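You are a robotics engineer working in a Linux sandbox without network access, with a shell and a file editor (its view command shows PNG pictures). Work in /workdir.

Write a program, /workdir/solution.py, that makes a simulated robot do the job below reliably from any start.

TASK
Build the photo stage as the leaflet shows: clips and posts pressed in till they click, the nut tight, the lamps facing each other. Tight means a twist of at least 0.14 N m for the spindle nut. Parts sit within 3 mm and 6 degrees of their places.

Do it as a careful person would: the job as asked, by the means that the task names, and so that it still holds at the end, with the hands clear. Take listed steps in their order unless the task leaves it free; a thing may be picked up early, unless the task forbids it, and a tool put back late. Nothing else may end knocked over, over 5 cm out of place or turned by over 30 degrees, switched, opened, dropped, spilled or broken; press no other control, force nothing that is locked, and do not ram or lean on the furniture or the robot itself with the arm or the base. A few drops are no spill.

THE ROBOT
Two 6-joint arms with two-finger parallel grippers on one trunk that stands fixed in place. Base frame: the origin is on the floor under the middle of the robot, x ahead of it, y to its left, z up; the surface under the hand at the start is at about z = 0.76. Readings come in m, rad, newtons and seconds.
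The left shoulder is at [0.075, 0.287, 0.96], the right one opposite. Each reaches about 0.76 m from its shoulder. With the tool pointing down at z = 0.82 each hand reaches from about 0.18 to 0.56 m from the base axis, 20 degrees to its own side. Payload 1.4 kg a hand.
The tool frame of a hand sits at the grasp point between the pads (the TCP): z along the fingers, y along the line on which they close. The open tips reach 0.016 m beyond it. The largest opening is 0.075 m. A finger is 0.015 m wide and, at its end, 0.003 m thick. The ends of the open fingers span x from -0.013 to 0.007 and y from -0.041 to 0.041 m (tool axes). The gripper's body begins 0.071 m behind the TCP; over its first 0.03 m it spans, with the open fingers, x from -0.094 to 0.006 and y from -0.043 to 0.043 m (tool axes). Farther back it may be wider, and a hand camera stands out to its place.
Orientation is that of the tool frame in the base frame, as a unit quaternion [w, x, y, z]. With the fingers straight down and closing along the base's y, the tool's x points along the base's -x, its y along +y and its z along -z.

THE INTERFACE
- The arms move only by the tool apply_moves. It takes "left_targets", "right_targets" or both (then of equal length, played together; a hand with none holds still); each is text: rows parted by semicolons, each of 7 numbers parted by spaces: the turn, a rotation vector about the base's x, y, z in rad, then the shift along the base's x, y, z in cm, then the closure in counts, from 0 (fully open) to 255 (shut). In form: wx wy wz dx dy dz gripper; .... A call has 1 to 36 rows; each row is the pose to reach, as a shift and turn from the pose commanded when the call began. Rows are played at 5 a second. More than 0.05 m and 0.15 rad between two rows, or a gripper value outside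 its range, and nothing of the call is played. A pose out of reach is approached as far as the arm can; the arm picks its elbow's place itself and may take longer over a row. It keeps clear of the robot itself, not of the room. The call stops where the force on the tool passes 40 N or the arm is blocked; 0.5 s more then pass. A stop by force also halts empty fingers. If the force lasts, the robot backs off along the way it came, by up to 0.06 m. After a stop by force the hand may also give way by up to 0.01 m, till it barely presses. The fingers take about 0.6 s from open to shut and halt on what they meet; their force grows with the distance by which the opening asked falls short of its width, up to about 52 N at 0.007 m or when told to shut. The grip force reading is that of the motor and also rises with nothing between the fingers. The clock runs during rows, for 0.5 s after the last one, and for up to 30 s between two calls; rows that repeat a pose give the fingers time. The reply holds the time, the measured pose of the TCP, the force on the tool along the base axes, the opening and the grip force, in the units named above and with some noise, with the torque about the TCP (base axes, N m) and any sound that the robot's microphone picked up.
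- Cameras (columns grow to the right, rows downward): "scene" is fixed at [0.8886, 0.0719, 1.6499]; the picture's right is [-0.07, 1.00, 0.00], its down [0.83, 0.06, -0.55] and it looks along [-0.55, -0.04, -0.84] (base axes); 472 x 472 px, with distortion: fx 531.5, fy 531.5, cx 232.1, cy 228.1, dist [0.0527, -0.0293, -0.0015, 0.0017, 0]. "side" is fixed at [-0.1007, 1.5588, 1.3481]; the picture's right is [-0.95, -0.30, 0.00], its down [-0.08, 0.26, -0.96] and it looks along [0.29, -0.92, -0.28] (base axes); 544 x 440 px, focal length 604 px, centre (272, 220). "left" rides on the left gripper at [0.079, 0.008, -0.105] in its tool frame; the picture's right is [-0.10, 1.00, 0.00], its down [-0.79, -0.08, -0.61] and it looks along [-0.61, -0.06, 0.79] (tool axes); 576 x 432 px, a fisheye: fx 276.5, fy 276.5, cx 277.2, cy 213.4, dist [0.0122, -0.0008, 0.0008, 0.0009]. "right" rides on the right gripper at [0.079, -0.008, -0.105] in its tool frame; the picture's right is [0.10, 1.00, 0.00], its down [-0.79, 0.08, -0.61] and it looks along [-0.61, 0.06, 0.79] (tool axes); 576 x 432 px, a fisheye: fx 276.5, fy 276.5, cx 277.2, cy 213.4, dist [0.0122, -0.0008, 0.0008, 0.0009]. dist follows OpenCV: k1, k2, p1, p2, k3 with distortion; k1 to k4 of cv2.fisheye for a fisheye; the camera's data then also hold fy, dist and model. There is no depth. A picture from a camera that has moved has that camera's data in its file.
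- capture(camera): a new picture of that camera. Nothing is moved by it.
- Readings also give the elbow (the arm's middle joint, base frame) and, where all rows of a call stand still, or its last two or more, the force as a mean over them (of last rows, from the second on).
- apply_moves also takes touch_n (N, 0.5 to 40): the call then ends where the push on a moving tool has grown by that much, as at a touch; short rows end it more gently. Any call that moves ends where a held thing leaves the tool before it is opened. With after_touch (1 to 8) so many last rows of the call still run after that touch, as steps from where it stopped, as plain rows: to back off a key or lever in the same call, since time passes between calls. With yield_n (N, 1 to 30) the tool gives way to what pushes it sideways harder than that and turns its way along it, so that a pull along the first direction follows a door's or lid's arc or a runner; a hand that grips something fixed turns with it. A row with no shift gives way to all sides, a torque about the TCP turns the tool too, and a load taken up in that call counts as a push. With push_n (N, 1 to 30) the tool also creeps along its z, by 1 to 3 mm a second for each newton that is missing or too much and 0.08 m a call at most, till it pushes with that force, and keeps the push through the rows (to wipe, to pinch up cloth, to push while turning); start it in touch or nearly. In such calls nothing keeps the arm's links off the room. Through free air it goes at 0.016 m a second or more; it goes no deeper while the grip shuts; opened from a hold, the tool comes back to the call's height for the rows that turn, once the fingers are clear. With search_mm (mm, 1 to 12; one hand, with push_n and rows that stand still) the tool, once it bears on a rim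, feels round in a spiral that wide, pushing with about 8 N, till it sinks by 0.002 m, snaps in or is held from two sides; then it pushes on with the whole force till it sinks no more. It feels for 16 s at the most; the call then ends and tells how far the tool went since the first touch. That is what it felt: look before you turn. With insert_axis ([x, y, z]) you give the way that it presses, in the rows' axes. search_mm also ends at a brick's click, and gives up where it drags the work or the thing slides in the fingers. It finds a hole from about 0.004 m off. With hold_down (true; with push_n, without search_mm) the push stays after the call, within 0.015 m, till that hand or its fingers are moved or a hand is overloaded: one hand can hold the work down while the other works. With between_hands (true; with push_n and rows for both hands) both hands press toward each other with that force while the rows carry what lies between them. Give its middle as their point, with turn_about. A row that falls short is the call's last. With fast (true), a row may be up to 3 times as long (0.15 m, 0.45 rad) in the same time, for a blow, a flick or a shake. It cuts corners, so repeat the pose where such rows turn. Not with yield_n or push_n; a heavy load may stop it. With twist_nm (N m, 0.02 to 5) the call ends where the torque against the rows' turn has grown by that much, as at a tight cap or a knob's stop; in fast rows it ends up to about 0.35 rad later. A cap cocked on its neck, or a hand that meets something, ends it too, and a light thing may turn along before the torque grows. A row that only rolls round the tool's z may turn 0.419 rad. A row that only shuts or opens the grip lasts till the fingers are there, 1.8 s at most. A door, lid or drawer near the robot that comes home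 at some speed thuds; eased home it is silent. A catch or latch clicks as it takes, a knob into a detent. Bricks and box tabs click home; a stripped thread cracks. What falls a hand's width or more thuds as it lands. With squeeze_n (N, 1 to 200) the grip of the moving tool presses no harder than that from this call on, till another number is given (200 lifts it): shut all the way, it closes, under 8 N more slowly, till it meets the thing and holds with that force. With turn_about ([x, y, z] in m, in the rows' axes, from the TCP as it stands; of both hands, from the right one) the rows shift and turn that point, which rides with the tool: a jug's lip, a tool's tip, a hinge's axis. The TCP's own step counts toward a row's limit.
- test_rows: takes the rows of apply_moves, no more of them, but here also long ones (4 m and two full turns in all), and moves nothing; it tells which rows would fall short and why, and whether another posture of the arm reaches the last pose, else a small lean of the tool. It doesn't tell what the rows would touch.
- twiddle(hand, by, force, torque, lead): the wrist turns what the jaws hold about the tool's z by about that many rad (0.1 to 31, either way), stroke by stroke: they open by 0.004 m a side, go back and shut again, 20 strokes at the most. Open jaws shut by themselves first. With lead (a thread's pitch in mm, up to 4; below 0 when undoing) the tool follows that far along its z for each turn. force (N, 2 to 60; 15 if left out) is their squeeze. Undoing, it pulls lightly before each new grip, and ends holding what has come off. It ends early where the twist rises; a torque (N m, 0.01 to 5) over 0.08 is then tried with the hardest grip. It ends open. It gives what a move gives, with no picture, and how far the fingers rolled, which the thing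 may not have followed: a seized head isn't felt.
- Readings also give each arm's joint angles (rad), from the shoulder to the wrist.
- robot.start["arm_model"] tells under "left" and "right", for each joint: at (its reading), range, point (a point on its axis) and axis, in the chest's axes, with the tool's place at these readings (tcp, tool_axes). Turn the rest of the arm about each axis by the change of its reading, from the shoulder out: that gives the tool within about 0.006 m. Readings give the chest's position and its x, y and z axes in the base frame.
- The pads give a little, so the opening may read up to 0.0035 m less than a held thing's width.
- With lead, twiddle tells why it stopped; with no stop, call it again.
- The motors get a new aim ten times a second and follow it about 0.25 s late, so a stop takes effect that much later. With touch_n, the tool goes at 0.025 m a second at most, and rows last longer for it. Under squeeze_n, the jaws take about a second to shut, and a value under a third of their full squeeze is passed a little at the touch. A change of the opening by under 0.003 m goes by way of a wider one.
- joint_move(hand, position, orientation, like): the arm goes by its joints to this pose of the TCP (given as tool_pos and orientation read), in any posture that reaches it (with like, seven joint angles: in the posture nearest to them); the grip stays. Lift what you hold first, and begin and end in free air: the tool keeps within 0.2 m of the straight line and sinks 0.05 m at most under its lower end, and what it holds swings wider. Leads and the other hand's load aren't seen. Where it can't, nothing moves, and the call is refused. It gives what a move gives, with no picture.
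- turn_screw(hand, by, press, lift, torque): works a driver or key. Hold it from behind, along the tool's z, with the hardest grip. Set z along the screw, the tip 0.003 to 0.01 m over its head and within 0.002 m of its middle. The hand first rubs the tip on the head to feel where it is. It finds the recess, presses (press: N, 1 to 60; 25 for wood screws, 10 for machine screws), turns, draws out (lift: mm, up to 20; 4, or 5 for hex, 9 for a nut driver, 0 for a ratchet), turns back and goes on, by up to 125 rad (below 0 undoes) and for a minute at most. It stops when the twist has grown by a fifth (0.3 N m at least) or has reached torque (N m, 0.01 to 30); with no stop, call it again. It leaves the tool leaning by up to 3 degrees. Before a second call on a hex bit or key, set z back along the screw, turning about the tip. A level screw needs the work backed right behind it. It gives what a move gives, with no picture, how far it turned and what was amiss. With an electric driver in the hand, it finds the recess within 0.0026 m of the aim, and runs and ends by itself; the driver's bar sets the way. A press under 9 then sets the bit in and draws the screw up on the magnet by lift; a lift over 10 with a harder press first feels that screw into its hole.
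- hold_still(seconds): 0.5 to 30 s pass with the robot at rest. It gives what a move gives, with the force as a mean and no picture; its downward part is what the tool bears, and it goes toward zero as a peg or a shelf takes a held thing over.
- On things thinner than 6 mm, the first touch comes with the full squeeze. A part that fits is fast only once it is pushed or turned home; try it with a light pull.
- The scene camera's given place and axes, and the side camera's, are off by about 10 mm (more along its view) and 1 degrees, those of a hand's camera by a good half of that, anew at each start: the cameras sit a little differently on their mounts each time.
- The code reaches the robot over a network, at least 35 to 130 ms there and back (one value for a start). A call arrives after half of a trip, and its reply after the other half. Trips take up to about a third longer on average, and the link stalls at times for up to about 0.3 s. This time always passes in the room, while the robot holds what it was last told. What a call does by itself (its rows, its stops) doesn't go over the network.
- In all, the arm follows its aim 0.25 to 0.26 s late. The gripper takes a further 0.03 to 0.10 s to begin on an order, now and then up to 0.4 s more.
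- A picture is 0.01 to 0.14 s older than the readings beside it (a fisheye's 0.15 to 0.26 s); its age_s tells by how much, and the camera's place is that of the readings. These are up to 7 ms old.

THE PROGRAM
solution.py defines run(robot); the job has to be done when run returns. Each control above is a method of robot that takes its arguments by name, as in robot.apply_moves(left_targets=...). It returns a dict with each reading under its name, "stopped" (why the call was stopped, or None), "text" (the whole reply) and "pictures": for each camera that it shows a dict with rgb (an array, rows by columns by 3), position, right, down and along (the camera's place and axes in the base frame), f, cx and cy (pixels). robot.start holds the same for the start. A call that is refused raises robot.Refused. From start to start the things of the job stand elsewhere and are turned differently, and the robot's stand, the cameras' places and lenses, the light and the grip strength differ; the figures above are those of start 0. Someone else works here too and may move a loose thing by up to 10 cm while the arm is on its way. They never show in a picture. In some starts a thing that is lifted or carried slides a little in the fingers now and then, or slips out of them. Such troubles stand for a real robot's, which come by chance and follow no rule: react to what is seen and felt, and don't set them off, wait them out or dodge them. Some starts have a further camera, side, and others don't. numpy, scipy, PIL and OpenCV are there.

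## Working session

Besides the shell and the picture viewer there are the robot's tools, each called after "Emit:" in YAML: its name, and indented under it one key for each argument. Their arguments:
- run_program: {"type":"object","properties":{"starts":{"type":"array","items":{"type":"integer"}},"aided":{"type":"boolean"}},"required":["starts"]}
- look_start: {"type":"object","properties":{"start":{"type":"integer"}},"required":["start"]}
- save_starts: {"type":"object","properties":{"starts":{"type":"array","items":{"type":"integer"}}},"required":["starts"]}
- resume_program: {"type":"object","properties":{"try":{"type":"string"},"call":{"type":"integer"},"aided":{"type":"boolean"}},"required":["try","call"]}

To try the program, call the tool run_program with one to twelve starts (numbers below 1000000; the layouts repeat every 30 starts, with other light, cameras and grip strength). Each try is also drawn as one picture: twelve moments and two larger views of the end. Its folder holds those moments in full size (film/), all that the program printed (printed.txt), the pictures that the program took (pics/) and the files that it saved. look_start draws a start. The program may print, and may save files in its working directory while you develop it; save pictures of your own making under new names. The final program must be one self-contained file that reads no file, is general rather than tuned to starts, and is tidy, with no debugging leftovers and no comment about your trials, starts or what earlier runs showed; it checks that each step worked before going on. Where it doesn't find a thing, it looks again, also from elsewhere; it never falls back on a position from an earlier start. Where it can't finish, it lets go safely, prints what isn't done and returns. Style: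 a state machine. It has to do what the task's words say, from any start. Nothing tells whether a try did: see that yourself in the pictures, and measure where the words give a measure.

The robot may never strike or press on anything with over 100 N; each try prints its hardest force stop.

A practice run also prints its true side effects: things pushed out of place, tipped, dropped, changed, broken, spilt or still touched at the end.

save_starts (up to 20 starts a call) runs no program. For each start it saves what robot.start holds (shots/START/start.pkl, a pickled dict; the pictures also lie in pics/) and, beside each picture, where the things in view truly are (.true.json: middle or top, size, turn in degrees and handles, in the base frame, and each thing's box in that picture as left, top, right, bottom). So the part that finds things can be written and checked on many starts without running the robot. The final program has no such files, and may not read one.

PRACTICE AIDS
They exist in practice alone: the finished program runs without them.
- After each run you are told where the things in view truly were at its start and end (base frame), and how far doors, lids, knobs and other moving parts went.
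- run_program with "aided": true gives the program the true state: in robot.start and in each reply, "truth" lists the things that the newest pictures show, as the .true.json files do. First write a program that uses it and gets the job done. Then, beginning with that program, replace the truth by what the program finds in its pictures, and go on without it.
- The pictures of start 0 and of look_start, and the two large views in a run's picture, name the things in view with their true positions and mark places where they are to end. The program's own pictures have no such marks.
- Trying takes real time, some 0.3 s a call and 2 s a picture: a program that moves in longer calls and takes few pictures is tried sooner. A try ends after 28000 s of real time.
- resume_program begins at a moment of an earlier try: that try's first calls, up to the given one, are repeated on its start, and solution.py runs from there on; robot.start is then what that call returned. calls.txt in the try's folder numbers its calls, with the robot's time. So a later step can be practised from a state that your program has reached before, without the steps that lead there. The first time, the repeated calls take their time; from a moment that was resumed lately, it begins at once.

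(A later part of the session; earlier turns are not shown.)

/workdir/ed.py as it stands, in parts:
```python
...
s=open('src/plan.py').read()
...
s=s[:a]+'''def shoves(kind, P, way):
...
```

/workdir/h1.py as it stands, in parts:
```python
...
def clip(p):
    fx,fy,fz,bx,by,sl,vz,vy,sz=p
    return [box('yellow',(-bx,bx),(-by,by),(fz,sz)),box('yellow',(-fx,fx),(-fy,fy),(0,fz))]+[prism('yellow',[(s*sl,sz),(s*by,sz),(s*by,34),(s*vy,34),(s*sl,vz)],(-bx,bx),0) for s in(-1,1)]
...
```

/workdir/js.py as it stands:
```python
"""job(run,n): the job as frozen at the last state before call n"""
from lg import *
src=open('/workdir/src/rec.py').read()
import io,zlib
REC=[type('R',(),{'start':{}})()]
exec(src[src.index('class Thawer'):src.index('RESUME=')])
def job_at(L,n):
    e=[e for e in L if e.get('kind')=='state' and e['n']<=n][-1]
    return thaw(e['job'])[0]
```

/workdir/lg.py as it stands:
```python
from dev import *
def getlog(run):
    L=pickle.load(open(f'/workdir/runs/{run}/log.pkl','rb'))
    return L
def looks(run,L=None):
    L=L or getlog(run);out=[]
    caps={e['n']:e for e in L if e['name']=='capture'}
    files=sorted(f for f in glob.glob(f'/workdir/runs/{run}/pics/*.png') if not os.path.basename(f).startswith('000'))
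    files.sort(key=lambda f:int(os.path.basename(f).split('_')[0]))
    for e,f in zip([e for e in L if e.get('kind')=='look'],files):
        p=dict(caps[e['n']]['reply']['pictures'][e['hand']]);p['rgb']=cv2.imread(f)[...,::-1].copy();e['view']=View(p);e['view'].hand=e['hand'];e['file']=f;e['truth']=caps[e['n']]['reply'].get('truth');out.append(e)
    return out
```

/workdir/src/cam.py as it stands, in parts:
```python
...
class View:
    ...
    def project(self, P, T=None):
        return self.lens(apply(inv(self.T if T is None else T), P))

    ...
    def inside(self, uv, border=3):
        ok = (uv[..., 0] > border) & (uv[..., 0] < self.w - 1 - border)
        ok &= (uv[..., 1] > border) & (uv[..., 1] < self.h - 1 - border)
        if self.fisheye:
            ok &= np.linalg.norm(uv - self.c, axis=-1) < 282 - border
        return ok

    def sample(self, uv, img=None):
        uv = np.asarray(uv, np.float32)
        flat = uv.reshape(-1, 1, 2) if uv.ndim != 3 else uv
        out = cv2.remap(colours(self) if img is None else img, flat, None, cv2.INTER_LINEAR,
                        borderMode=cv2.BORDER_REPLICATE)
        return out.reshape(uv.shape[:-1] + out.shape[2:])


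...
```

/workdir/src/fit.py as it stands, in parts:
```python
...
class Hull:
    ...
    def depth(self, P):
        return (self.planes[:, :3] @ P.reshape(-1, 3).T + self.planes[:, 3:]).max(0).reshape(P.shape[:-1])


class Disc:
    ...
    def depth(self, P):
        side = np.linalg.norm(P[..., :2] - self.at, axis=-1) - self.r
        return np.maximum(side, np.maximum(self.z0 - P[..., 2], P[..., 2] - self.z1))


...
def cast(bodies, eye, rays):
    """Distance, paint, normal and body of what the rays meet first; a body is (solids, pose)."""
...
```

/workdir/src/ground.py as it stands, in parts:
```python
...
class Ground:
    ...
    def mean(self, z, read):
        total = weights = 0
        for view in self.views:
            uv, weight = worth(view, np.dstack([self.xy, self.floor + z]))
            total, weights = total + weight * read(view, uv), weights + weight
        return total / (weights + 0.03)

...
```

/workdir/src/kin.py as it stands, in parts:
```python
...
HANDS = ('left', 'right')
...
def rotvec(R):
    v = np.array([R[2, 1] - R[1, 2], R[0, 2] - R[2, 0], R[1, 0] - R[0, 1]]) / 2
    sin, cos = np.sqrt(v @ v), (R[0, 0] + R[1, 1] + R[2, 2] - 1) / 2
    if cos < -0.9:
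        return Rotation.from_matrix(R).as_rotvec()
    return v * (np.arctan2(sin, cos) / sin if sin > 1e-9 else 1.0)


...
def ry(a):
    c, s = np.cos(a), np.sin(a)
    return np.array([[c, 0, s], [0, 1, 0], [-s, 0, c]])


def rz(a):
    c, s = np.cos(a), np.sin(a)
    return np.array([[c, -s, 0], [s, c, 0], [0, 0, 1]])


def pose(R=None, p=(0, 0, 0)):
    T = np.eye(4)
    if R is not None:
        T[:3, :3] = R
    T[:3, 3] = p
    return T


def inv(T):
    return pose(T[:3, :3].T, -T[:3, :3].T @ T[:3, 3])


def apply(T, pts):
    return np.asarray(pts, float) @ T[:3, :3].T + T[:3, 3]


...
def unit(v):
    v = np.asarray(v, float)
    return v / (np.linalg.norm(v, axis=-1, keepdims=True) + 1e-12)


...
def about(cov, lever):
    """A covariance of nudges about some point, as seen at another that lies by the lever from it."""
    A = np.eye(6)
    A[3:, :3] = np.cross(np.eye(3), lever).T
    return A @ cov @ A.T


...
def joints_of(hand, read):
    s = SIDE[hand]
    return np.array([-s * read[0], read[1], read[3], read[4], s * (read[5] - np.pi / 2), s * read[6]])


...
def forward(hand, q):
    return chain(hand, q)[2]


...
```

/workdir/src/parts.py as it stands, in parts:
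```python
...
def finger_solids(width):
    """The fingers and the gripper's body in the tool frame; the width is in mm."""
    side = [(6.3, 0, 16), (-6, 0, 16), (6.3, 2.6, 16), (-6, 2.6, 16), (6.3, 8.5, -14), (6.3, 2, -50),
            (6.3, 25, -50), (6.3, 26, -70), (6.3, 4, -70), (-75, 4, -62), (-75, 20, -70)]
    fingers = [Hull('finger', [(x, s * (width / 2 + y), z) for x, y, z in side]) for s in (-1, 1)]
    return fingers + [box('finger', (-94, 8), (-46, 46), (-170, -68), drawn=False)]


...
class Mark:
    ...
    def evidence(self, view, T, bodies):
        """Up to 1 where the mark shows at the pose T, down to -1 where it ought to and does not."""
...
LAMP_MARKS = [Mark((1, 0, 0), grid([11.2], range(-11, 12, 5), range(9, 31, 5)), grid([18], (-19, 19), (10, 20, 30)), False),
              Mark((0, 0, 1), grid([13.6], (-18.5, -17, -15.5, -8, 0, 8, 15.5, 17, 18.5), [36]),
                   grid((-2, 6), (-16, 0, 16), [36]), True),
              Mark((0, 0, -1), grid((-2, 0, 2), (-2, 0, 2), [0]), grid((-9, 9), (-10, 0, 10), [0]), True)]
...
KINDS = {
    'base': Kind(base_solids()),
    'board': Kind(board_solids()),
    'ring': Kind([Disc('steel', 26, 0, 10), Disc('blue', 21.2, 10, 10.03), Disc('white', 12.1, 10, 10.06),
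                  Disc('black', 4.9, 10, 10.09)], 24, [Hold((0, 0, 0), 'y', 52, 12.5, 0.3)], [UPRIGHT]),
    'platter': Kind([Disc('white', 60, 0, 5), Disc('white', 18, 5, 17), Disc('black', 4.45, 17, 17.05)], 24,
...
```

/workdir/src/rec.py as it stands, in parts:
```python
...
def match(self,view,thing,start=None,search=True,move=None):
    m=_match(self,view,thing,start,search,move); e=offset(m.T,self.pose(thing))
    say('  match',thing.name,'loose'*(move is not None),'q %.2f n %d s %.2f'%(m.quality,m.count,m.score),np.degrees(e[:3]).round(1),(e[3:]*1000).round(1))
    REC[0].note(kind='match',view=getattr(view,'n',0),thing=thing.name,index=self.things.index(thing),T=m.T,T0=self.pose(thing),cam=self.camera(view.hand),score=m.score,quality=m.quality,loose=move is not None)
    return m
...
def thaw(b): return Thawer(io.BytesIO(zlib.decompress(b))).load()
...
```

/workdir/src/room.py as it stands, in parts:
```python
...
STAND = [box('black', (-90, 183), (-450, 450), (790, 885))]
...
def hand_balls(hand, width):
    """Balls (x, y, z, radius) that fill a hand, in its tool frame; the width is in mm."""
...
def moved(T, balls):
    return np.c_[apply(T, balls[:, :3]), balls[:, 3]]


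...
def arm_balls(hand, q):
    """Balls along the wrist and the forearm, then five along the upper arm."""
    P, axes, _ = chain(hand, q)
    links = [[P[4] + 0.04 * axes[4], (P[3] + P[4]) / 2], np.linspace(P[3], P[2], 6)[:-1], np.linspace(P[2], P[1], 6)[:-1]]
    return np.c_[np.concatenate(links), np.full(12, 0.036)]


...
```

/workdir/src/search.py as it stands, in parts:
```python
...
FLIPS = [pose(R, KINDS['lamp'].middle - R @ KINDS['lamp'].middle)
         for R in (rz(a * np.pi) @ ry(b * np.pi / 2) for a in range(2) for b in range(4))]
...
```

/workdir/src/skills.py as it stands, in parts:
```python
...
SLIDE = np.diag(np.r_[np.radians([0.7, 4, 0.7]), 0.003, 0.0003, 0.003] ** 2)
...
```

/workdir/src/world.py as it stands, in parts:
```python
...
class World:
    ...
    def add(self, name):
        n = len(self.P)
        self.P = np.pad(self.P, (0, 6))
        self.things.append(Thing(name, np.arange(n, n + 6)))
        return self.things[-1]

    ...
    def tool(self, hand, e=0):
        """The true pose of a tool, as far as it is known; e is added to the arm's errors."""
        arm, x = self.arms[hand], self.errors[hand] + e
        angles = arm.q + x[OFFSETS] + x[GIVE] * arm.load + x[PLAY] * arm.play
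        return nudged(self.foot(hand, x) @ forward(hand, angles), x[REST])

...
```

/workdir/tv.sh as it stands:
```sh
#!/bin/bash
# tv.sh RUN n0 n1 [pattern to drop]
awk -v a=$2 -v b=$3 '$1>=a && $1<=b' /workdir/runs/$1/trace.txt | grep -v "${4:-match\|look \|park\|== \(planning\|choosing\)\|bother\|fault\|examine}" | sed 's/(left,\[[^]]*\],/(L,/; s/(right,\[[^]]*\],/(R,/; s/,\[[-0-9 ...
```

View /workdir/v/a.png

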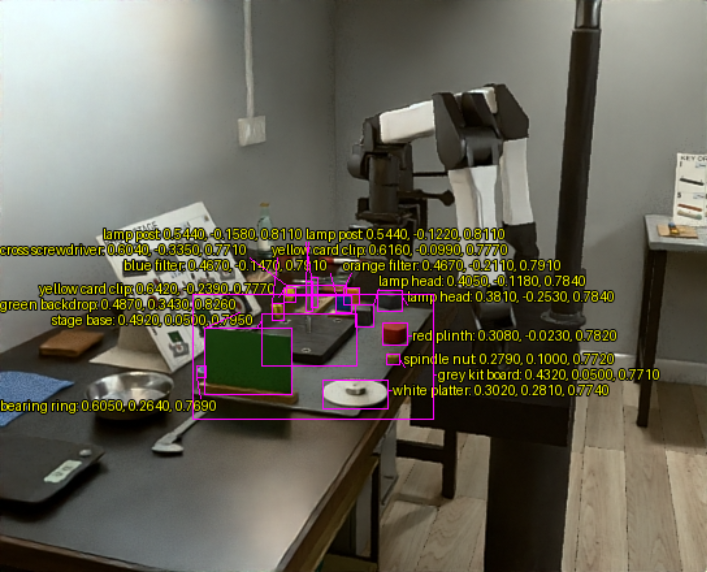

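```bash
cd /workdir && cat > u3.py <<'E'
from lg import *
np.set_printoptions(precision=1,suppress=True)
for run in sorted(os.path.basename(p) for p in glob.glob('runs/01[24]_*')):
    L=getlog(run); S=[e for e in L if e.get('kind')=='send']; J={e['n'] for e in L if e['name']=='joint_move'}
    calls={e['n']:e for e in L if e['name']=='apply_moves'}
    for e in S:
        if e['n']+1 in J and e['n'] in calls: print(run[4:],e['n'],e['hand'][0],e['rows'],'lag',(1000*(e['aim']-e['q'])).round(),'f',e['f'])
    for n,c in calls.items():
        k=[v for a,v in c['reply'].items() if 'reach' in a]
        if k:
            h='left' if 'left_targets' in c['kw'] else 'right'; q=joints_of(h,c['reply'][h+'_joint angles']); T=forward(h,q)
            B=np.concatenate([moved(T,hand_balls(h,75)),arm_balls(h,q)[:-5]]); d=np.min([s.depth(B[:,:3])-B[:,3] for s in STAND],0); i=d.argmin()
            print('  REACH',run[4:],n,k[0][-60:],'gap %.0f'%(1000*d[i]),(B[i]*1000).round())
E
./py u3.py | cut -c1-170 | awk '!(/REACH/ && c[$2]++>4)'
```

```text
  REACH start2 604 m would meet the robot's body; short by 0.005 m and 0.0 rad) gap -14 [ 169. -181.  870.    0.]
  REACH start2 607 m would meet the robot's body; short by 0.003 m and 0.0 rad) gap -14 [ 169. -181.  870.    0.]
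  REACH start2 610 m would meet the robot's body; short by 0.005 m and 0.0 rad) gap -14 [ 169. -181.  870.    0.]
  REACH start2 613 m would meet the robot's body; short by 0.005 m and 0.0 rad) gap -14 [ 169. -181.  870.    0.]
  REACH start2 616 m would meet the robot's body; short by 0.005 m and 0.0 rad) gap -14 [ 169. -181.  870.    0.]
start22 325 l 3 lag [  4. -62.  47. -35. -18.  -9.] f [2.0, -1.8, -0.4]
start4 206 l 4 lag [  8. -52.  45. -37. -16.  12.] f [3.1, -3.5, 1.1]
  REACH start4 441 m would meet the robot's body; short by 0.009 m and 0.0 rad) gap -3 [180.  32. 882.   0.]
  REACH start4 444 m would meet the robot's body; short by 0.006 m and 0.0 rad) gap -5 [185.  58. 893.  12.]
  REACH start4 447 m would meet the robot's body; short by 0.003 m and 0.0 rad) gap -6 [185.  58. 892.  12.]
  REACH start4 450 m would meet the robot's body; short by 0.006 m and 0.0 rad) gap -10 [185.  58. 887.  12.]
  REACH start4 453 would meet the robot's body; short by 0.005 m and 0.017 rad) gap -10 [185.  58. 887.  12.]
start13 127 l 17 lag [ -26.   31.  -38. -181.  -64.   42.] f [-7.7, 8.8, 6.5]
start13 129 l 5 lag [ -26.   30.  -38. -225.  -64.   33.] f [-8.6, 10.0, 6.4]
start13 131 l 5 lag [ -26.   25.  -36. -230.  -67.   34.] f [-7.4, 9.9, 4.0]
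start13 618 l 20 lag [  7.  36.  13. -49.  11.  -8.] f [-0.9, -0.1, 3.9]
start13 620 l 3 lag [  1.  31. -19. -57. -17.  15.] f [-4.0, 1.9, 3.6]
start13 622 l 3 lag [  1.  30.  20. -59.  -2.  13.] f [-1.7, 0.4, 3.6]
start13 965 l 14 lag [ -66.   30.  -59. -135. -127.  -66.] f [1.7, 16.3, 2.3]
start13 967 l 4 lag [ -66.   29.  -56. -180. -172.  -65.] f [-0.5, 17.4, 2.0]
start13 969 l 4 lag [ -67.   24.  -49. -186. -176.  -59.] f [-1.1, 20.0, 4.9]
start13 1199 r 13 lag [ 186.  -28.  200. -236.  -54. -113.] f [1.0, 2.2, -1.3]
  REACH start13 1184 m would meet the robot's body; short by 0.013 m and 0.0 rad) gap -39 [161.  71. 868.  22.]
  REACH start13 1188 would meet the robot's body; short by 0.026 m and 0.052 rad) gap -34 [143.  44. 873.  22.]
  REACH start13 1192  would meet the robot's body; short by 0.026 m and 0.07 rad) gap -20 [185.  37. 882.  22.]
  REACH start13 1196 would meet the robot's body; short by 0.019 m and 0.017 rad) gap -22 [183.  39. 851.  22.]
  REACH start13 1201 would meet the robot's body; short by 0.004 m and 0.017 rad) gap -18 [187.  31. 831.  22.]
start19 826 r 28 lag [ -8.  12.   2. -86.  20.  12.] f [-1.0, 0.7, -0.7]
start19 828 r 3 lag [ -8. -28. -34. -67.  21.  -6.] f [-0.9, 0.2, -3.1]
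start19 830 r 3 lag [ -8. -28. -34. -70.  20.  17.] f [-0.4, 0.9, -3.5]
start19 848 r 3 lag [  6. -31. -36. -75.  18.  15.] f [-0.6, -1.0, -4.0]
start19 850 r 3 lag [ -6. -29. -33. -79.  -9.  13.] f [0.0, -0.3, -4.2]
start19 852 r 3 lag [  6. -31. -33. -75.  18.   2.] f [-0.2, -0.2, -3.7]
start19 893 r 10 lag [-13.  12.   3. -77.  26.  19.] f [-0.4, 0.3, -0.8]
start19 895 r 3 lag [ -6. -29. -35. -88.  15.   8.] f [-0.2, 0.3, -4.3]
start19 897 r 3 lag [  5. -30. -32. -79. -15. -14.] f [0.0, -0.4, -3.4]
start19 912 r 18 lag [  9.   6. -42. -72. -21. -17.] f [-1.7, -1.5, -3.0]
start19 914 r 3 lag [  8. -37. -40. -74. -16.  11.] f [0.1, -1.3, -3.9]
start19 916 r 3 lag [  8. -37. -40. -73. -16. -12.] f [0.4, -0.6, -3.7]
start19 933 r 3 lag [  2. -40. -40. -84.  -3.   9.] f [0.1, -0.1, -3.3]
start19 935 r 3 lag [  6. -40. -40. -79. -16. -14.] f [0.8, 0.5, -4.6]
start19 937 r 3 lag [ -4. -41. -40. -70.  -2.  13.] f [-0.3, 0.0, -4.6]
start19 953 r 3 lag [  7. -37. -43. -79. -16. -16.] f [0.5, 0.6, -4.1]
start19 955 r 3 lag [  2. -37. -38. -93.  -2.   6.] f [-0.2, 0.2, -4.6]
start19 957 r 3 lag [  1. -38. -38. -72.   0.  -9.] f [-0.6, -0.5, -4.3]
  REACH start19 627 would meet the robot's body; short by 0.015 m and 0.052 rad) gap 84 [ 16. -25. 969.   0.]
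  REACH start19 630 would meet the robot's body; short by 0.012 m and 0.035 rad) gap 83 [ 16. -23. 968.   0.]
  REACH start19 633 would meet the robot's body; short by 0.009 m and 0.035 rad) gap 83 [ 16. -25. 968.   0.]
  REACH start19 637 would meet the robot's body; short by 0.006 m and 0.035 rad) gap 147 [  56.  -83. 1144.   22.]
  REACH start19 640 would meet the robot's body; short by 0.016 m and 0.052 rad) gap 147 [  55.  -83. 1144.   22.]
start8 871 l 26 lag [ -7. -11.  49. -67. -24. -10.] f [-3.3, 0.1, -1.2]
```

```bash
cd /workdir && for r in runs/012_* runs/014_*; do echo -n "${r:9}: "; grep "lamp" $r/trace.txt | grep "close_on\|insert (\|== turning\|TROUBLE the lamp is not the way\|== setting_down\|== handing" | sed 's/.*close_on.*-> \(True\|False\).*of \([0-9]*\).*/\1\2/; s/.*insert.*RAISED.*/INSFAIL/; s/.*insert.*/ins/; s/.*== \([a-z_]*\).*/\1/; s/.*TROUBLE.*/FLIP/; s/True//' | tr '\n' ' ' | cut -c1-150; echo; done; W=160 ./tv.sh 014_start8 866 873 | tail -3;  W=160 ./tv.sh 014_start24 925 936 "match base\|look \|park\|loose"| tail -6; W=160 ./tv.sh 014_start24 990 1000 "match base\|look \|park\|loose"| tail -7
```

```text
start0: 46 ins 46 ins FLIP 

start2: 46 ins 46 ins FLIP 

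start22: 46 ins 46 ins 

start3: 46 setting_down 46 ins 46 ins 

start4: 46 ins 46 ins FLIP 

start5: 36 ins 46 ins turning 46 

start11: 46 setting_down 46 ins 46 ins 

start12: 46 ins 36 ins 

start13: 36 INSFAIL INSFAIL setting_down 36 INSFAIL INSFAIL INSFAIL INSFAIL INSFAIL 46 INSFAIL INSFAIL INSFAIL 

start16: 46 ins 46 setting_down 46 ins 

start19: 51 setting_down 46 ins 46 ins turning 46 handing_over handing_over handing_over handing_over handing_over handing_over handing_over handing_over 

start21: 46 ins 46 ins 

start24: FLIP 46 INSFAIL FLIP setting_down 46 ins 36 ins 

start26: 46 ins 46 ins 

start29: 46 ins 36 ins 

start8: 46 ins 46 ins 

869 1836 [860] grip (backdrop,Opt(left 0.79 w3 z[ 0.8294 0.0303 -0.5579] at [0.4737 0.5015 0.7664])) -> True 
870 1838 [870] plan ([0.5484 0.2104 0.794 ],backdrop,Grasp) -> Plan(Opt(left 0.00 w3 z[ 0.8352 0.0518 -0.5475] at [0.4747 0.5013 0.8098]), seat, Opt(left 0.88 w
870 1838 == seating backdrop 
931 1816 == taking left lamp 
935 1831 match lamp q 0.57 n 144 s 0.43 [-0.4 -0.1 1.3] [5.8 3.2 1. ]
935 1831 [935] mistaken (view#935,lamp) -> True 
935 1831 [931] grip (lamp,Opt(left 0.26 w46 z[ 0.6082 0.2959 -0.7366] at [0.3774 0.1624 0.7637])) RAISED Trouble('the lamp is not the way round that it seemed')
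935 1831 TROUBLE the lamp is not the way round that it seemed
935 1831 == retreating left lamp 
999 1946 [997] sight (left lamp,(left,right)) RAISED Trouble('the lamp is not the way round that it seemed')
999 1946 [950] insert (left lamp) RAISED Trouble('the lamp is not the way round that it seemed')
999 1946 TROUBLE the lamp is not the way round that it seemed
999 1946 == retreating left lamp 
1000 1949 == planning left lamp 
1000 1949 [1000] plan ([0.5974 0.1213 0.8486],left lamp,Grasp) -> Plan(Opt(left 0.00 w46 z[ 0.4682 0.478 -0.7431] at [0.5958 0.1222 0.9068]), board, Opt(left 1.
1000 1949 == setting_down left lamp 
```

```bash
cd /workdir && cat > u4.py <<'E'
from lg import *
K=KINDS['lamp']; D=[]
for run in sorted(os.path.basename(p) for p in glob.glob('runs/01[24]_*')):
    L=getlog(run); V={e['n']:e for e in looks(run,L)}; done=set()
    for m in L:
        if m.get('kind')=='match' and m['thing']=='lamp' and (m['view'],m['index']) not in done and m['view'] in V and m['quality']>=.5:
            done.add((m['view'],m['index'])); e=V[m['view']]; v=e['view']; v.cam=m['cam']
            if any(t[2]==m['index'] or t[2] in HANDS and i!=m['index'] for i,t in enumerate(e['things'])): continue
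            mid=apply(m['T'],K.middle); T=[t for t in e['truth'] or [] if t['name']=='lamp head' and np.linalg.norm(t['centre']-mid)<.03]
            if not T: continue
            t=T[0]
            if t['tilt']<25: k=int(np.argmax([(m['T']@F)[:3,0]@rz(np.radians(t['yaw']))[:,0]+(m['T']@F)[2,2] for F in FLIPS]))
            elif run=='014_start19' and 720<m['view']<780: k=int(np.argmax([-(m['T']@F)[2,0]+(m['T']@F)[:3,2]@unit(mid-v.cam[:3,3]) for F in FLIPS]))
            else: continue
            v.hands=[(finger_solids(round(e['arms'][h]['width']*1000)),e['tools'][h]) for h in HANDS]
            others=[(KINDS[t[0]].solids,t[4]) for i,t in enumerate(e['things']) if t[1] and i!=m['index']]
            D.append((run[4:],m['view'],m['index'],v,m['T'],others,k,m['quality']))
def rate(marks,show=True):
    out=[];votes={}
    for run,n,i,v,T,others,k,q in D:
        E=np.array([[m.evidence(v,T@F,v.hands+others+[(K.solids,T@F)]) for m in marks] for F in FLIPS]); S=E.sum(1)
        j=max((j for j in range(8) if j!=k),key=lambda j:S[j]); out.append(S[j]-S[k])
        if show and (S[j]-S[k]>.35 or k): print(run,n,'q %.2f'%q,'true',k,E[k].round(2),'rival',j,E[j].round(2),'null',E[0].round(2) if k else '')
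    out=np.array(out); print(len(out),'rival-true pct',np.percentile(out,[10,50,75,90,97,100]).round(2),'>0.3:',(out>.3).sum())
if __name__=='__main__': rate(LAMP_MARKS)
E
./py u4.py
```

```text
start13 1012 q 0.97 true 0 [0. 0. 0.] rival 1 [0.   0.   0.71] null 
start13 1054 q 0.94 true 0 [0. 0. 0.] rival 5 [0.   0.38 0.  ] null 
start13 1183 q 0.80 true 0 [0. 0. 0.] rival 5 [0.   0.59 0.  ] null 
start19 729 q 0.77 true 1 [0.   0.   0.06] rival 0 [ 0.   -0.04  0.  ] null [ 0.   -0.04  0.  ]
start19 732 q 0.76 true 1 [0.   0.   0.02] rival 0 [0.   0.31 0.  ] null [0.   0.31 0.  ]
start19 743 q 0.66 true 1 [0.   0.   0.43] rival 4 [-0.43  1.    0.  ] null [0.   0.16 0.  ]
start19 750 q 0.66 true 1 [0.   0.   0.34] rival 0 [0.   0.76 0.  ] null [0.   0.76 0.  ]
start19 752 q 0.52 true 5 [ 0.    0.   -0.66] rival 7 [0.   0.38 0.  ] null [-0.86  0.    0.  ]
start19 768 q 0.64 true 1 [0.   0.   0.33] rival 0 [0. 1. 0.] null [0. 1. 0.]
start19 770 q 0.50 true 5 [ 0.   0.  -0.6] rival 1 [0.   0.78 0.  ] null [-0.38  0.    0.  ]
start24 935 q 0.57 true 0 [ 0.   -0.22  0.  ] rival 4 [0.   0.79 0.  ] null 
start24 942 q 0.55 true 4 [0. 1. 0.] rival 0 [0.   0.82 0.  ] null [0.   0.82 0.  ]
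start24 945 q 0.57 true 4 [0. 1. 0.] rival 0 [0. 1. 0.] null [0. 1. 0.]
start24 956 q 0.53 true 4 [0. 1. 0.] rival 0 [0.   0.23 0.  ] null [0.   0.23 0.  ]
start24 967 q 0.83 true 4 [0. 0. 0.] rival 0 [0. 0. 0.] null [0. 0. 0.]
start24 999 q 0.52 true 4 [0. 1. 0.] rival 0 [0.   0.09 0.  ] null [0.   0.09 0.  ]
213 rival-true pct [-1.21 -0.58  0.    0.09  0.41  1.39] >0.3: 8
```

```bash
cd /workdir && cat > u5.py <<'E'
from u4 import *
class M2:
    def __init__(s,normal,rows,deep,pct=65,lo=0.3,w=0.3):
        s.normal,s.deep,s.points,s.pct,s.lo,s.w=np.array(normal),deep,np.array(rows)/1000,pct,lo,w
    def evidence(self,view,T,bodies):
        P,eye=apply(T,self.points.reshape(-1,3)),view.cam[:3,3]
        uv,rays=view.project(P,view.cam),unit(P-eye)
        facing=np.clip((-rays[0]@T[:3,:3]@self.normal-self.lo)/self.w,0,1)
        if not facing: return 0.0
        seen=(view.inside(uv)&(cast(bodies,eye,rays)[0]>np.linalg.norm(P-eye,axis=1)-0.002)).reshape(-1,3).all(1)
        if not seen.any(): return 0.0
        rgb=view.sample(uv).reshape(-1,3,3)[seen]; level=rgb.max(2)+10; warm=(rgb[...,0]-rgb[...,2])/level
        steps=np.abs(np.diff(np.log(level)))
        contrast=np.maximum((warm[:,0]-warm[:,1])/0.3,(steps[:,0]-steps[:,1])/self.deep)
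        return facing*seen.mean()*(2*np.clip(np.percentile(contrast,self.pct),0,1)-1)
def slot(a,b): return [[(x,y,36) for x in (13.6,a,b)] for y in (-18.5,-17,-15.5,-8,0,8,15.5,17,18.5)]
def hole(a,b): return [[rz(t)[:,0]*r for r in (1.5,a,b)] for t in np.arange(8)*np.pi/4]
for d1,a,b in ((.55,8,3),(.4,8,3),(.3,8,3),(.4,7,1)):
  for d2,lo in ((.3,.2),):
    print(d1,a,b,d2,lo,end=': '); rate([LAMP_MARKS[0],M2((0,0,1),slot(a,b),d1),M2((0,0,-1),hole(7,11),d2,50,lo)],(d1,a)==(.4,8))
E
./py u5.py
```

```text
0.55 8 3 0.3 0.2: 213 rival-true pct [-1.53 -1.    0.    0.    0.09  1.74] >0.3: 5
0.4 8 3 0.3 0.2: start2 581 q 0.81 true 0 [0.17 0.   0.  ] rival 3 [0.   0.   0.69] null 
start19 729 q 0.77 true 1 [0.   0.   0.58] rival 7 [-0.48  0.    0.6 ] null [ 0.   -0.84  0.  ]
start19 732 q 0.76 true 1 [0.   0.   0.38] rival 5 [0. 0. 0.] null [ 0.   -0.82  0.  ]
start19 743 q 0.66 true 1 [0.   0.   0.73] rival 5 [ 0.  -0.2  0. ] null [ 0.   -0.93  0.  ]
start19 750 q 0.66 true 1 [0.  0.  0.7] rival 5 [ 0.   -0.19  0.  ] null [ 0.  -0.8  0. ]
start19 752 q 0.52 true 5 [ 0.    0.   -0.84] rival 1 [0.   0.43 0.  ] null [-0.86  0.    0.  ]
start19 768 q 0.64 true 1 [0.   0.   0.69] rival 5 [ 0.  -0.2  0. ] null [ 0.   -0.56  0.  ]
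start19 770 q 0.50 true 5 [ 0.    0.   -0.86] rival 1 [0. 1. 0.] null [-0.38  0.    0.  ]
start24 935 q 0.57 true 0 [ 0.   -0.82  0.  ] rival 4 [0.   0.73 0.  ] null 
start24 942 q 0.55 true 4 [0. 1. 0.] rival 1 [0. 0. 0.] null [ 0.   -0.32  0.  ]
start24 945 q 0.57 true 4 [0. 1. 0.] rival 1 [0. 0. 0.] null [ 0.   -0.74  0.  ]
start24 956 q 0.53 true 4 [0. 1. 0.] rival 1 [0. 0. 0.] null [ 0.  -0.6  0. ]
start24 967 q 0.83 true 4 [0. 0. 0.] rival 0 [0. 0. 0.] null [0. 0. 0.]
start24 999 q 0.52 true 4 [0. 1. 0.] rival 1 [0. 0. 0.] null [ 0. -1.  0.]
213 rival-true pct [-1.54 -1.    0.    0.    0.14  1.86] >0.3: 5
0.3 8 3 0.3 0.2: 213 rival-true pct [-1.53 -1.    0.    0.    0.2   1.86] >0.3: 5
0.4 7 1 0.3 0.2: 213 rival-true pct [-1.53 -1.    0.    0.    0.16  1.86] >0.3: 5
```

```bash
cd /workdir && cat > u6.py <<'E'
from js import *
import time
def pivoted(T,point,a): 
    p=apply(T,point); return pose(None,p)@pose(ry(a))@pose(None,-p)@T
out=[]
for run in sys.argv[1:]:
    L=getlog(run); V=looks(run,L); seen=collections.Counter()
    for e in V:
        held=[i for i,t in enumerate(e['things']) if t[1] and t[2] in HANDS]
        if not held: continue
        st=[x for x in L if x.get('kind')=='state' and x['n']<e['n']][-1]
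        seen[st['n']]+=1
        if seen[st['n']]>3 or st['state'] not in('seating','setting_down','handing_over'): continue
        job=thaw(st['job'])[0]; w=job.world; w.errors=e['errors']
        for h in HANDS: w.arms[h].__dict__.update(e['arms'][h])
        for t,x in zip(w.things,e['things']): t.T=x[3]; t.found=x[1]; t.parent=w.things[x[2]] if isinstance(x[2],int) else x[2]
        th=w.things[held[0]]; T0=th.T; v=e['view']; S=[]
        for a in np.radians([0,-45,-30,-15,15,30,45]):
            th.T=pivoted(T0,job.grasp.point,a); m=w.match(v,th,move=about(SLIDE,-th.T[:3,:3]@job.grasp.point)); 
            turn=np.degrees(rotvec((inv(w.tool(th.parent))@m.T)[:3,:3]@T0[:3,:3].T))[1]
            S.append((m.score*(m.count>=20),m.quality,turn,m.count))
        th.T=T0; m=w.match(v,th,move=4*about(SLIDE,-th.T[:3,:3]@job.grasp.point)); s0=max(S[0][0],m.score)
        far=[s for s in S[1:] if abs(s[2])>12] or [(0,0,0,0)]; b=max(far)
        tr=[t['tilt'] for t in e['truth'] or [] if np.linalg.norm(t['centre']-apply(w.pose(th),th.kind.middle))<.03]
        if b[0]>s0*1.0+.02: print(run[4:],e['n'],th.name,'own' if e['hand']==th.parent else 'other','s0 %.2f'%s0,'best s %.2f q %.2f turn %.0f n %d'%b,'tilt',tr[:1],'est %.0f'%np.degrees(np.arccos(w.pose(th)[2,2])),flush=True)
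        out.append(b[0]-s0)
print(len(out),np.percentile(out,[50,90,97]))
E
(./py u6.py 014_start13 014_start19 014_start21 014_start24 > /tmp/a1 & ./py u6.py 014_start8 014_start11 014_start12 014_start16 014_start26 014_start29 > /tmp/a2; wait); cat /tmp/a1 /tmp/a2 | cut -c1-120 | head -50
```

```text
start13 626 lamp own s0 0.38 best s 0.47 q 0.66 turn -39 n 181 tilt [34] est 1
start13 650 lamp own s0 0.45 best s 0.65 q 0.84 turn -34 n 230 tilt [31] est 2
start13 652 lamp other s0 0.33 best s 0.66 q 0.83 turn -36 n 140 tilt [31] est 6
start13 928 lamp own s0 0.40 best s 0.49 q 0.65 turn -39 n 192 tilt [32] est 1
start13 952 lamp own s0 0.41 best s 0.50 q 0.64 turn 52 n 136 tilt [30] est 1
start19 752 lamp other s0 0.36 best s 0.46 q 0.71 turn 16 n 153 tilt [89] est 2
start19 834 lamp own s0 0.27 best s 0.33 q 0.46 turn -52 n 123 tilt [91] est 89
start19 856 lamp own s0 0.32 best s 0.35 q 0.53 turn -21 n 117 tilt [91] est 89
start19 868 lamp own s0 0.34 best s 0.52 q 0.66 turn -25 n 172 tilt [93] est 87
start19 875 lamp other s0 0.32 best s 0.42 q 0.54 turn -18 n 69 tilt [93] est 87
start19 883 lamp own s0 0.33 best s 0.49 q 0.67 turn -25 n 175 tilt [93] est 87
start19 901 lamp own s0 0.27 best s 0.45 q 0.63 turn -25 n 149 tilt [91] est 88
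start19 920 lamp own s0 0.35 best s 0.45 q 0.65 turn -25 n 174 tilt [93] est 87
start19 941 lamp own s0 0.29 best s 0.49 q 0.64 turn -25 n 163 tilt [93] est 87
start19 961 lamp own s0 0.34 best s 0.50 q 0.70 turn -25 n 218 tilt [93] est 87
start24 965 lamp own s0 0.36 best s 0.42 q 0.57 turn 13 n 144 tilt [3] est 2
start24 1105 lamp other s0 0.54 best s 0.57 q 0.70 turn -13 n 93 tilt [4] est 4
184 [-0.1809  0.0116  0.1602]
start8 740 lamp other s0 0.54 best s 0.57 q 0.71 turn -12 n 30 tilt [3] est 3
start11 704 orange own s0 0.93 best s 1.08 q 0.72 turn -13 n 84 tilt [1] est 2
start16 568 post other s0 0.46 best s 0.48 q 0.66 turn -25 n 41 tilt [2] est 2
start16 780 backdrop other s0 0.91 best s 1.04 q 0.69 turn 21 n 119 tilt [68] est 68
start16 801 backdrop other s0 0.95 best s 1.01 q 0.63 turn -22 n 80 tilt [67] est 67
start16 819 backdrop own s0 0.98 best s 1.06 q 0.79 turn -27 n 81 tilt [2] est 2
start16 844 backdrop own s0 1.02 best s 1.13 q 0.78 turn -17 n 78 tilt [8] est 1
start26 210 nut own s0 0.62 best s 0.64 q 0.85 turn -30 n 67 tilt [1] est 0
start29 763 blue own s0 1.12 best s 1.18 q 0.74 turn -21 n 84 tilt [1] est 2
249 [-0.2403 -0.0723  0.0253]
```

```bash
cd /workdir && cat > u7.py <<'E'
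from lg import *
for run in sorted(os.path.basename(p) for p in glob.glob('runs/'+sys.argv[1]+'_*')):
    L=getlog(run); last={}
    for e in L:
        for t in (e.get('reply') or {}).get('truth') or []: last[t['name']]=t
    b,c=last['stage base'],last['green backdrop']; R=rz(np.radians(b['yaw']+90))
    lk=[e for e in L if e.get('kind')=='look'][-1]; B=lk['things'][0][4]; C=[t for t in lk['things'] if t[0]=='backdrop'][0][4]
    print(run[4:],'true',((np.array(c['centre'])-b['centre'])@R*1000).round(1),'tilt',c['tilt'],'yaw',c['yaw']-b['yaw'],'est',(apply(inv(B)@C,[0,0,.06])*1000).round(1),'foot',((inv(B)@C)[:3,3]*1000).round(1))
E
./py u7.py '01[24]'; grep -h close_on runs/01[24]_*/trace.txt | sed 's/.*close_on (\([a-z]*\),.*-> \([A-Za-z]*\) width \([0-9.]*\) of \([0-9.]*\)/\1 \2 \3 \4/' | awk '{d=$3-$4; k=$1" "$2; if(!(k in mx)||d>mx[k])mx[k]=d; if(!(k in mn)||d<mn[k])mn[k]=d; n[k]++} END{for(k in n)print k,n[k],mn[k],mx[k]}' | sort; W=150 ./tv.sh 014_start26 900 1400 "match base\|look \|park\|loose\|match [clop]\|match blue\|mistaken\|dip\|aim_at" | tail -22
```

```text
start0 true [66.  0. 59.] tilt 0 yaw 0.0 est [66.  -1.  65.8] foot [65.9 -0.   5.9]
start2 true [68.  0. 59.] tilt 2 yaw 0.0 est [67.7 -0.8 66.2] foot [65.8 -0.   6.2]
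start22 true [66.  -0.8 59. ] tilt 0 yaw 0.0 est [65.4 -0.1 67.1] foot [66.  -0.1  7.1]
start3 true [64.  1. 59.] tilt 2 yaw 0.0 est [63.7 -0.3 65.9] foot [65.6 -0.   6. ]
start4 true [66.1  1.6 59. ] tilt 0 yaw 0.0 est [65.2 -0.  64.9] foot [65.7 -0.   4.9]
start5 true [66. -2. 59.] tilt 0 yaw 0.0 est [65.4 -0.6 65.7] foot [66.  -0.6  5.7]
start11 true [66.  0. 59.] tilt 0 yaw 0.0 est [65.2 -0.4 64.4] foot [65.7 -0.   4.4]
start12 true [66.  1. 59.] tilt 0 yaw 0.0 est [65.8  0.1 65.4] foot [65.7 -0.   5.4]
start13 true [ 15.  320.9  31. ] tilt 0 yaw 86.0 est [-239.8  344.8   37.7] foot [-240.2  346.7  -22.2]
start16 true [66.  0. 59.] tilt 0 yaw 0.0 est [65.8  1.6 66.7] foot [65.8  0.1  6.7]
start19 true [66.  0. 59.] tilt 0 yaw 0.0 est [65.7  0.  65.8] foot [65.7  0.   5.8]
start21 true [65.  0. 59.] tilt 0 yaw 0.0 est [65.9  0.6 64.7] foot [65.7 -0.   4.7]
start24 true [65.8  0.7 59. ] tilt 0 yaw 0.0 est [65.7 -1.3 65.6] foot [65.7 -0.   5.7]
start26 true [69. -1. 59.] tilt 3 yaw 0.0 est [68.6 -0.4 65.9] foot [66.1 -0.5  6. ]
start29 true [66. -1. 59.] tilt 0 yaw 0.0 est [65.7  0.8 64.5] foot [65.7 -0.   4.5]
start8 true [66.  0. 59.] tilt 0 yaw 0.0 est [65.9  0.1 65.9] foot [65.7  0.   5.9]
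backdrop True 18 -1.4 -0.4
blue True 14 -0.8 -0.4
clip True 50 -4.6 -0.2
lamp True 40 -2 3.6
nut True 19 -1.6 -0.9
orange True 15 -0.6 -0.1
platter True 16 -1.9 -0.7
plinth True 16 -2.2 -0.5
post True 32 -1.6 -1
ring True 16 -2.3 -0.8
```

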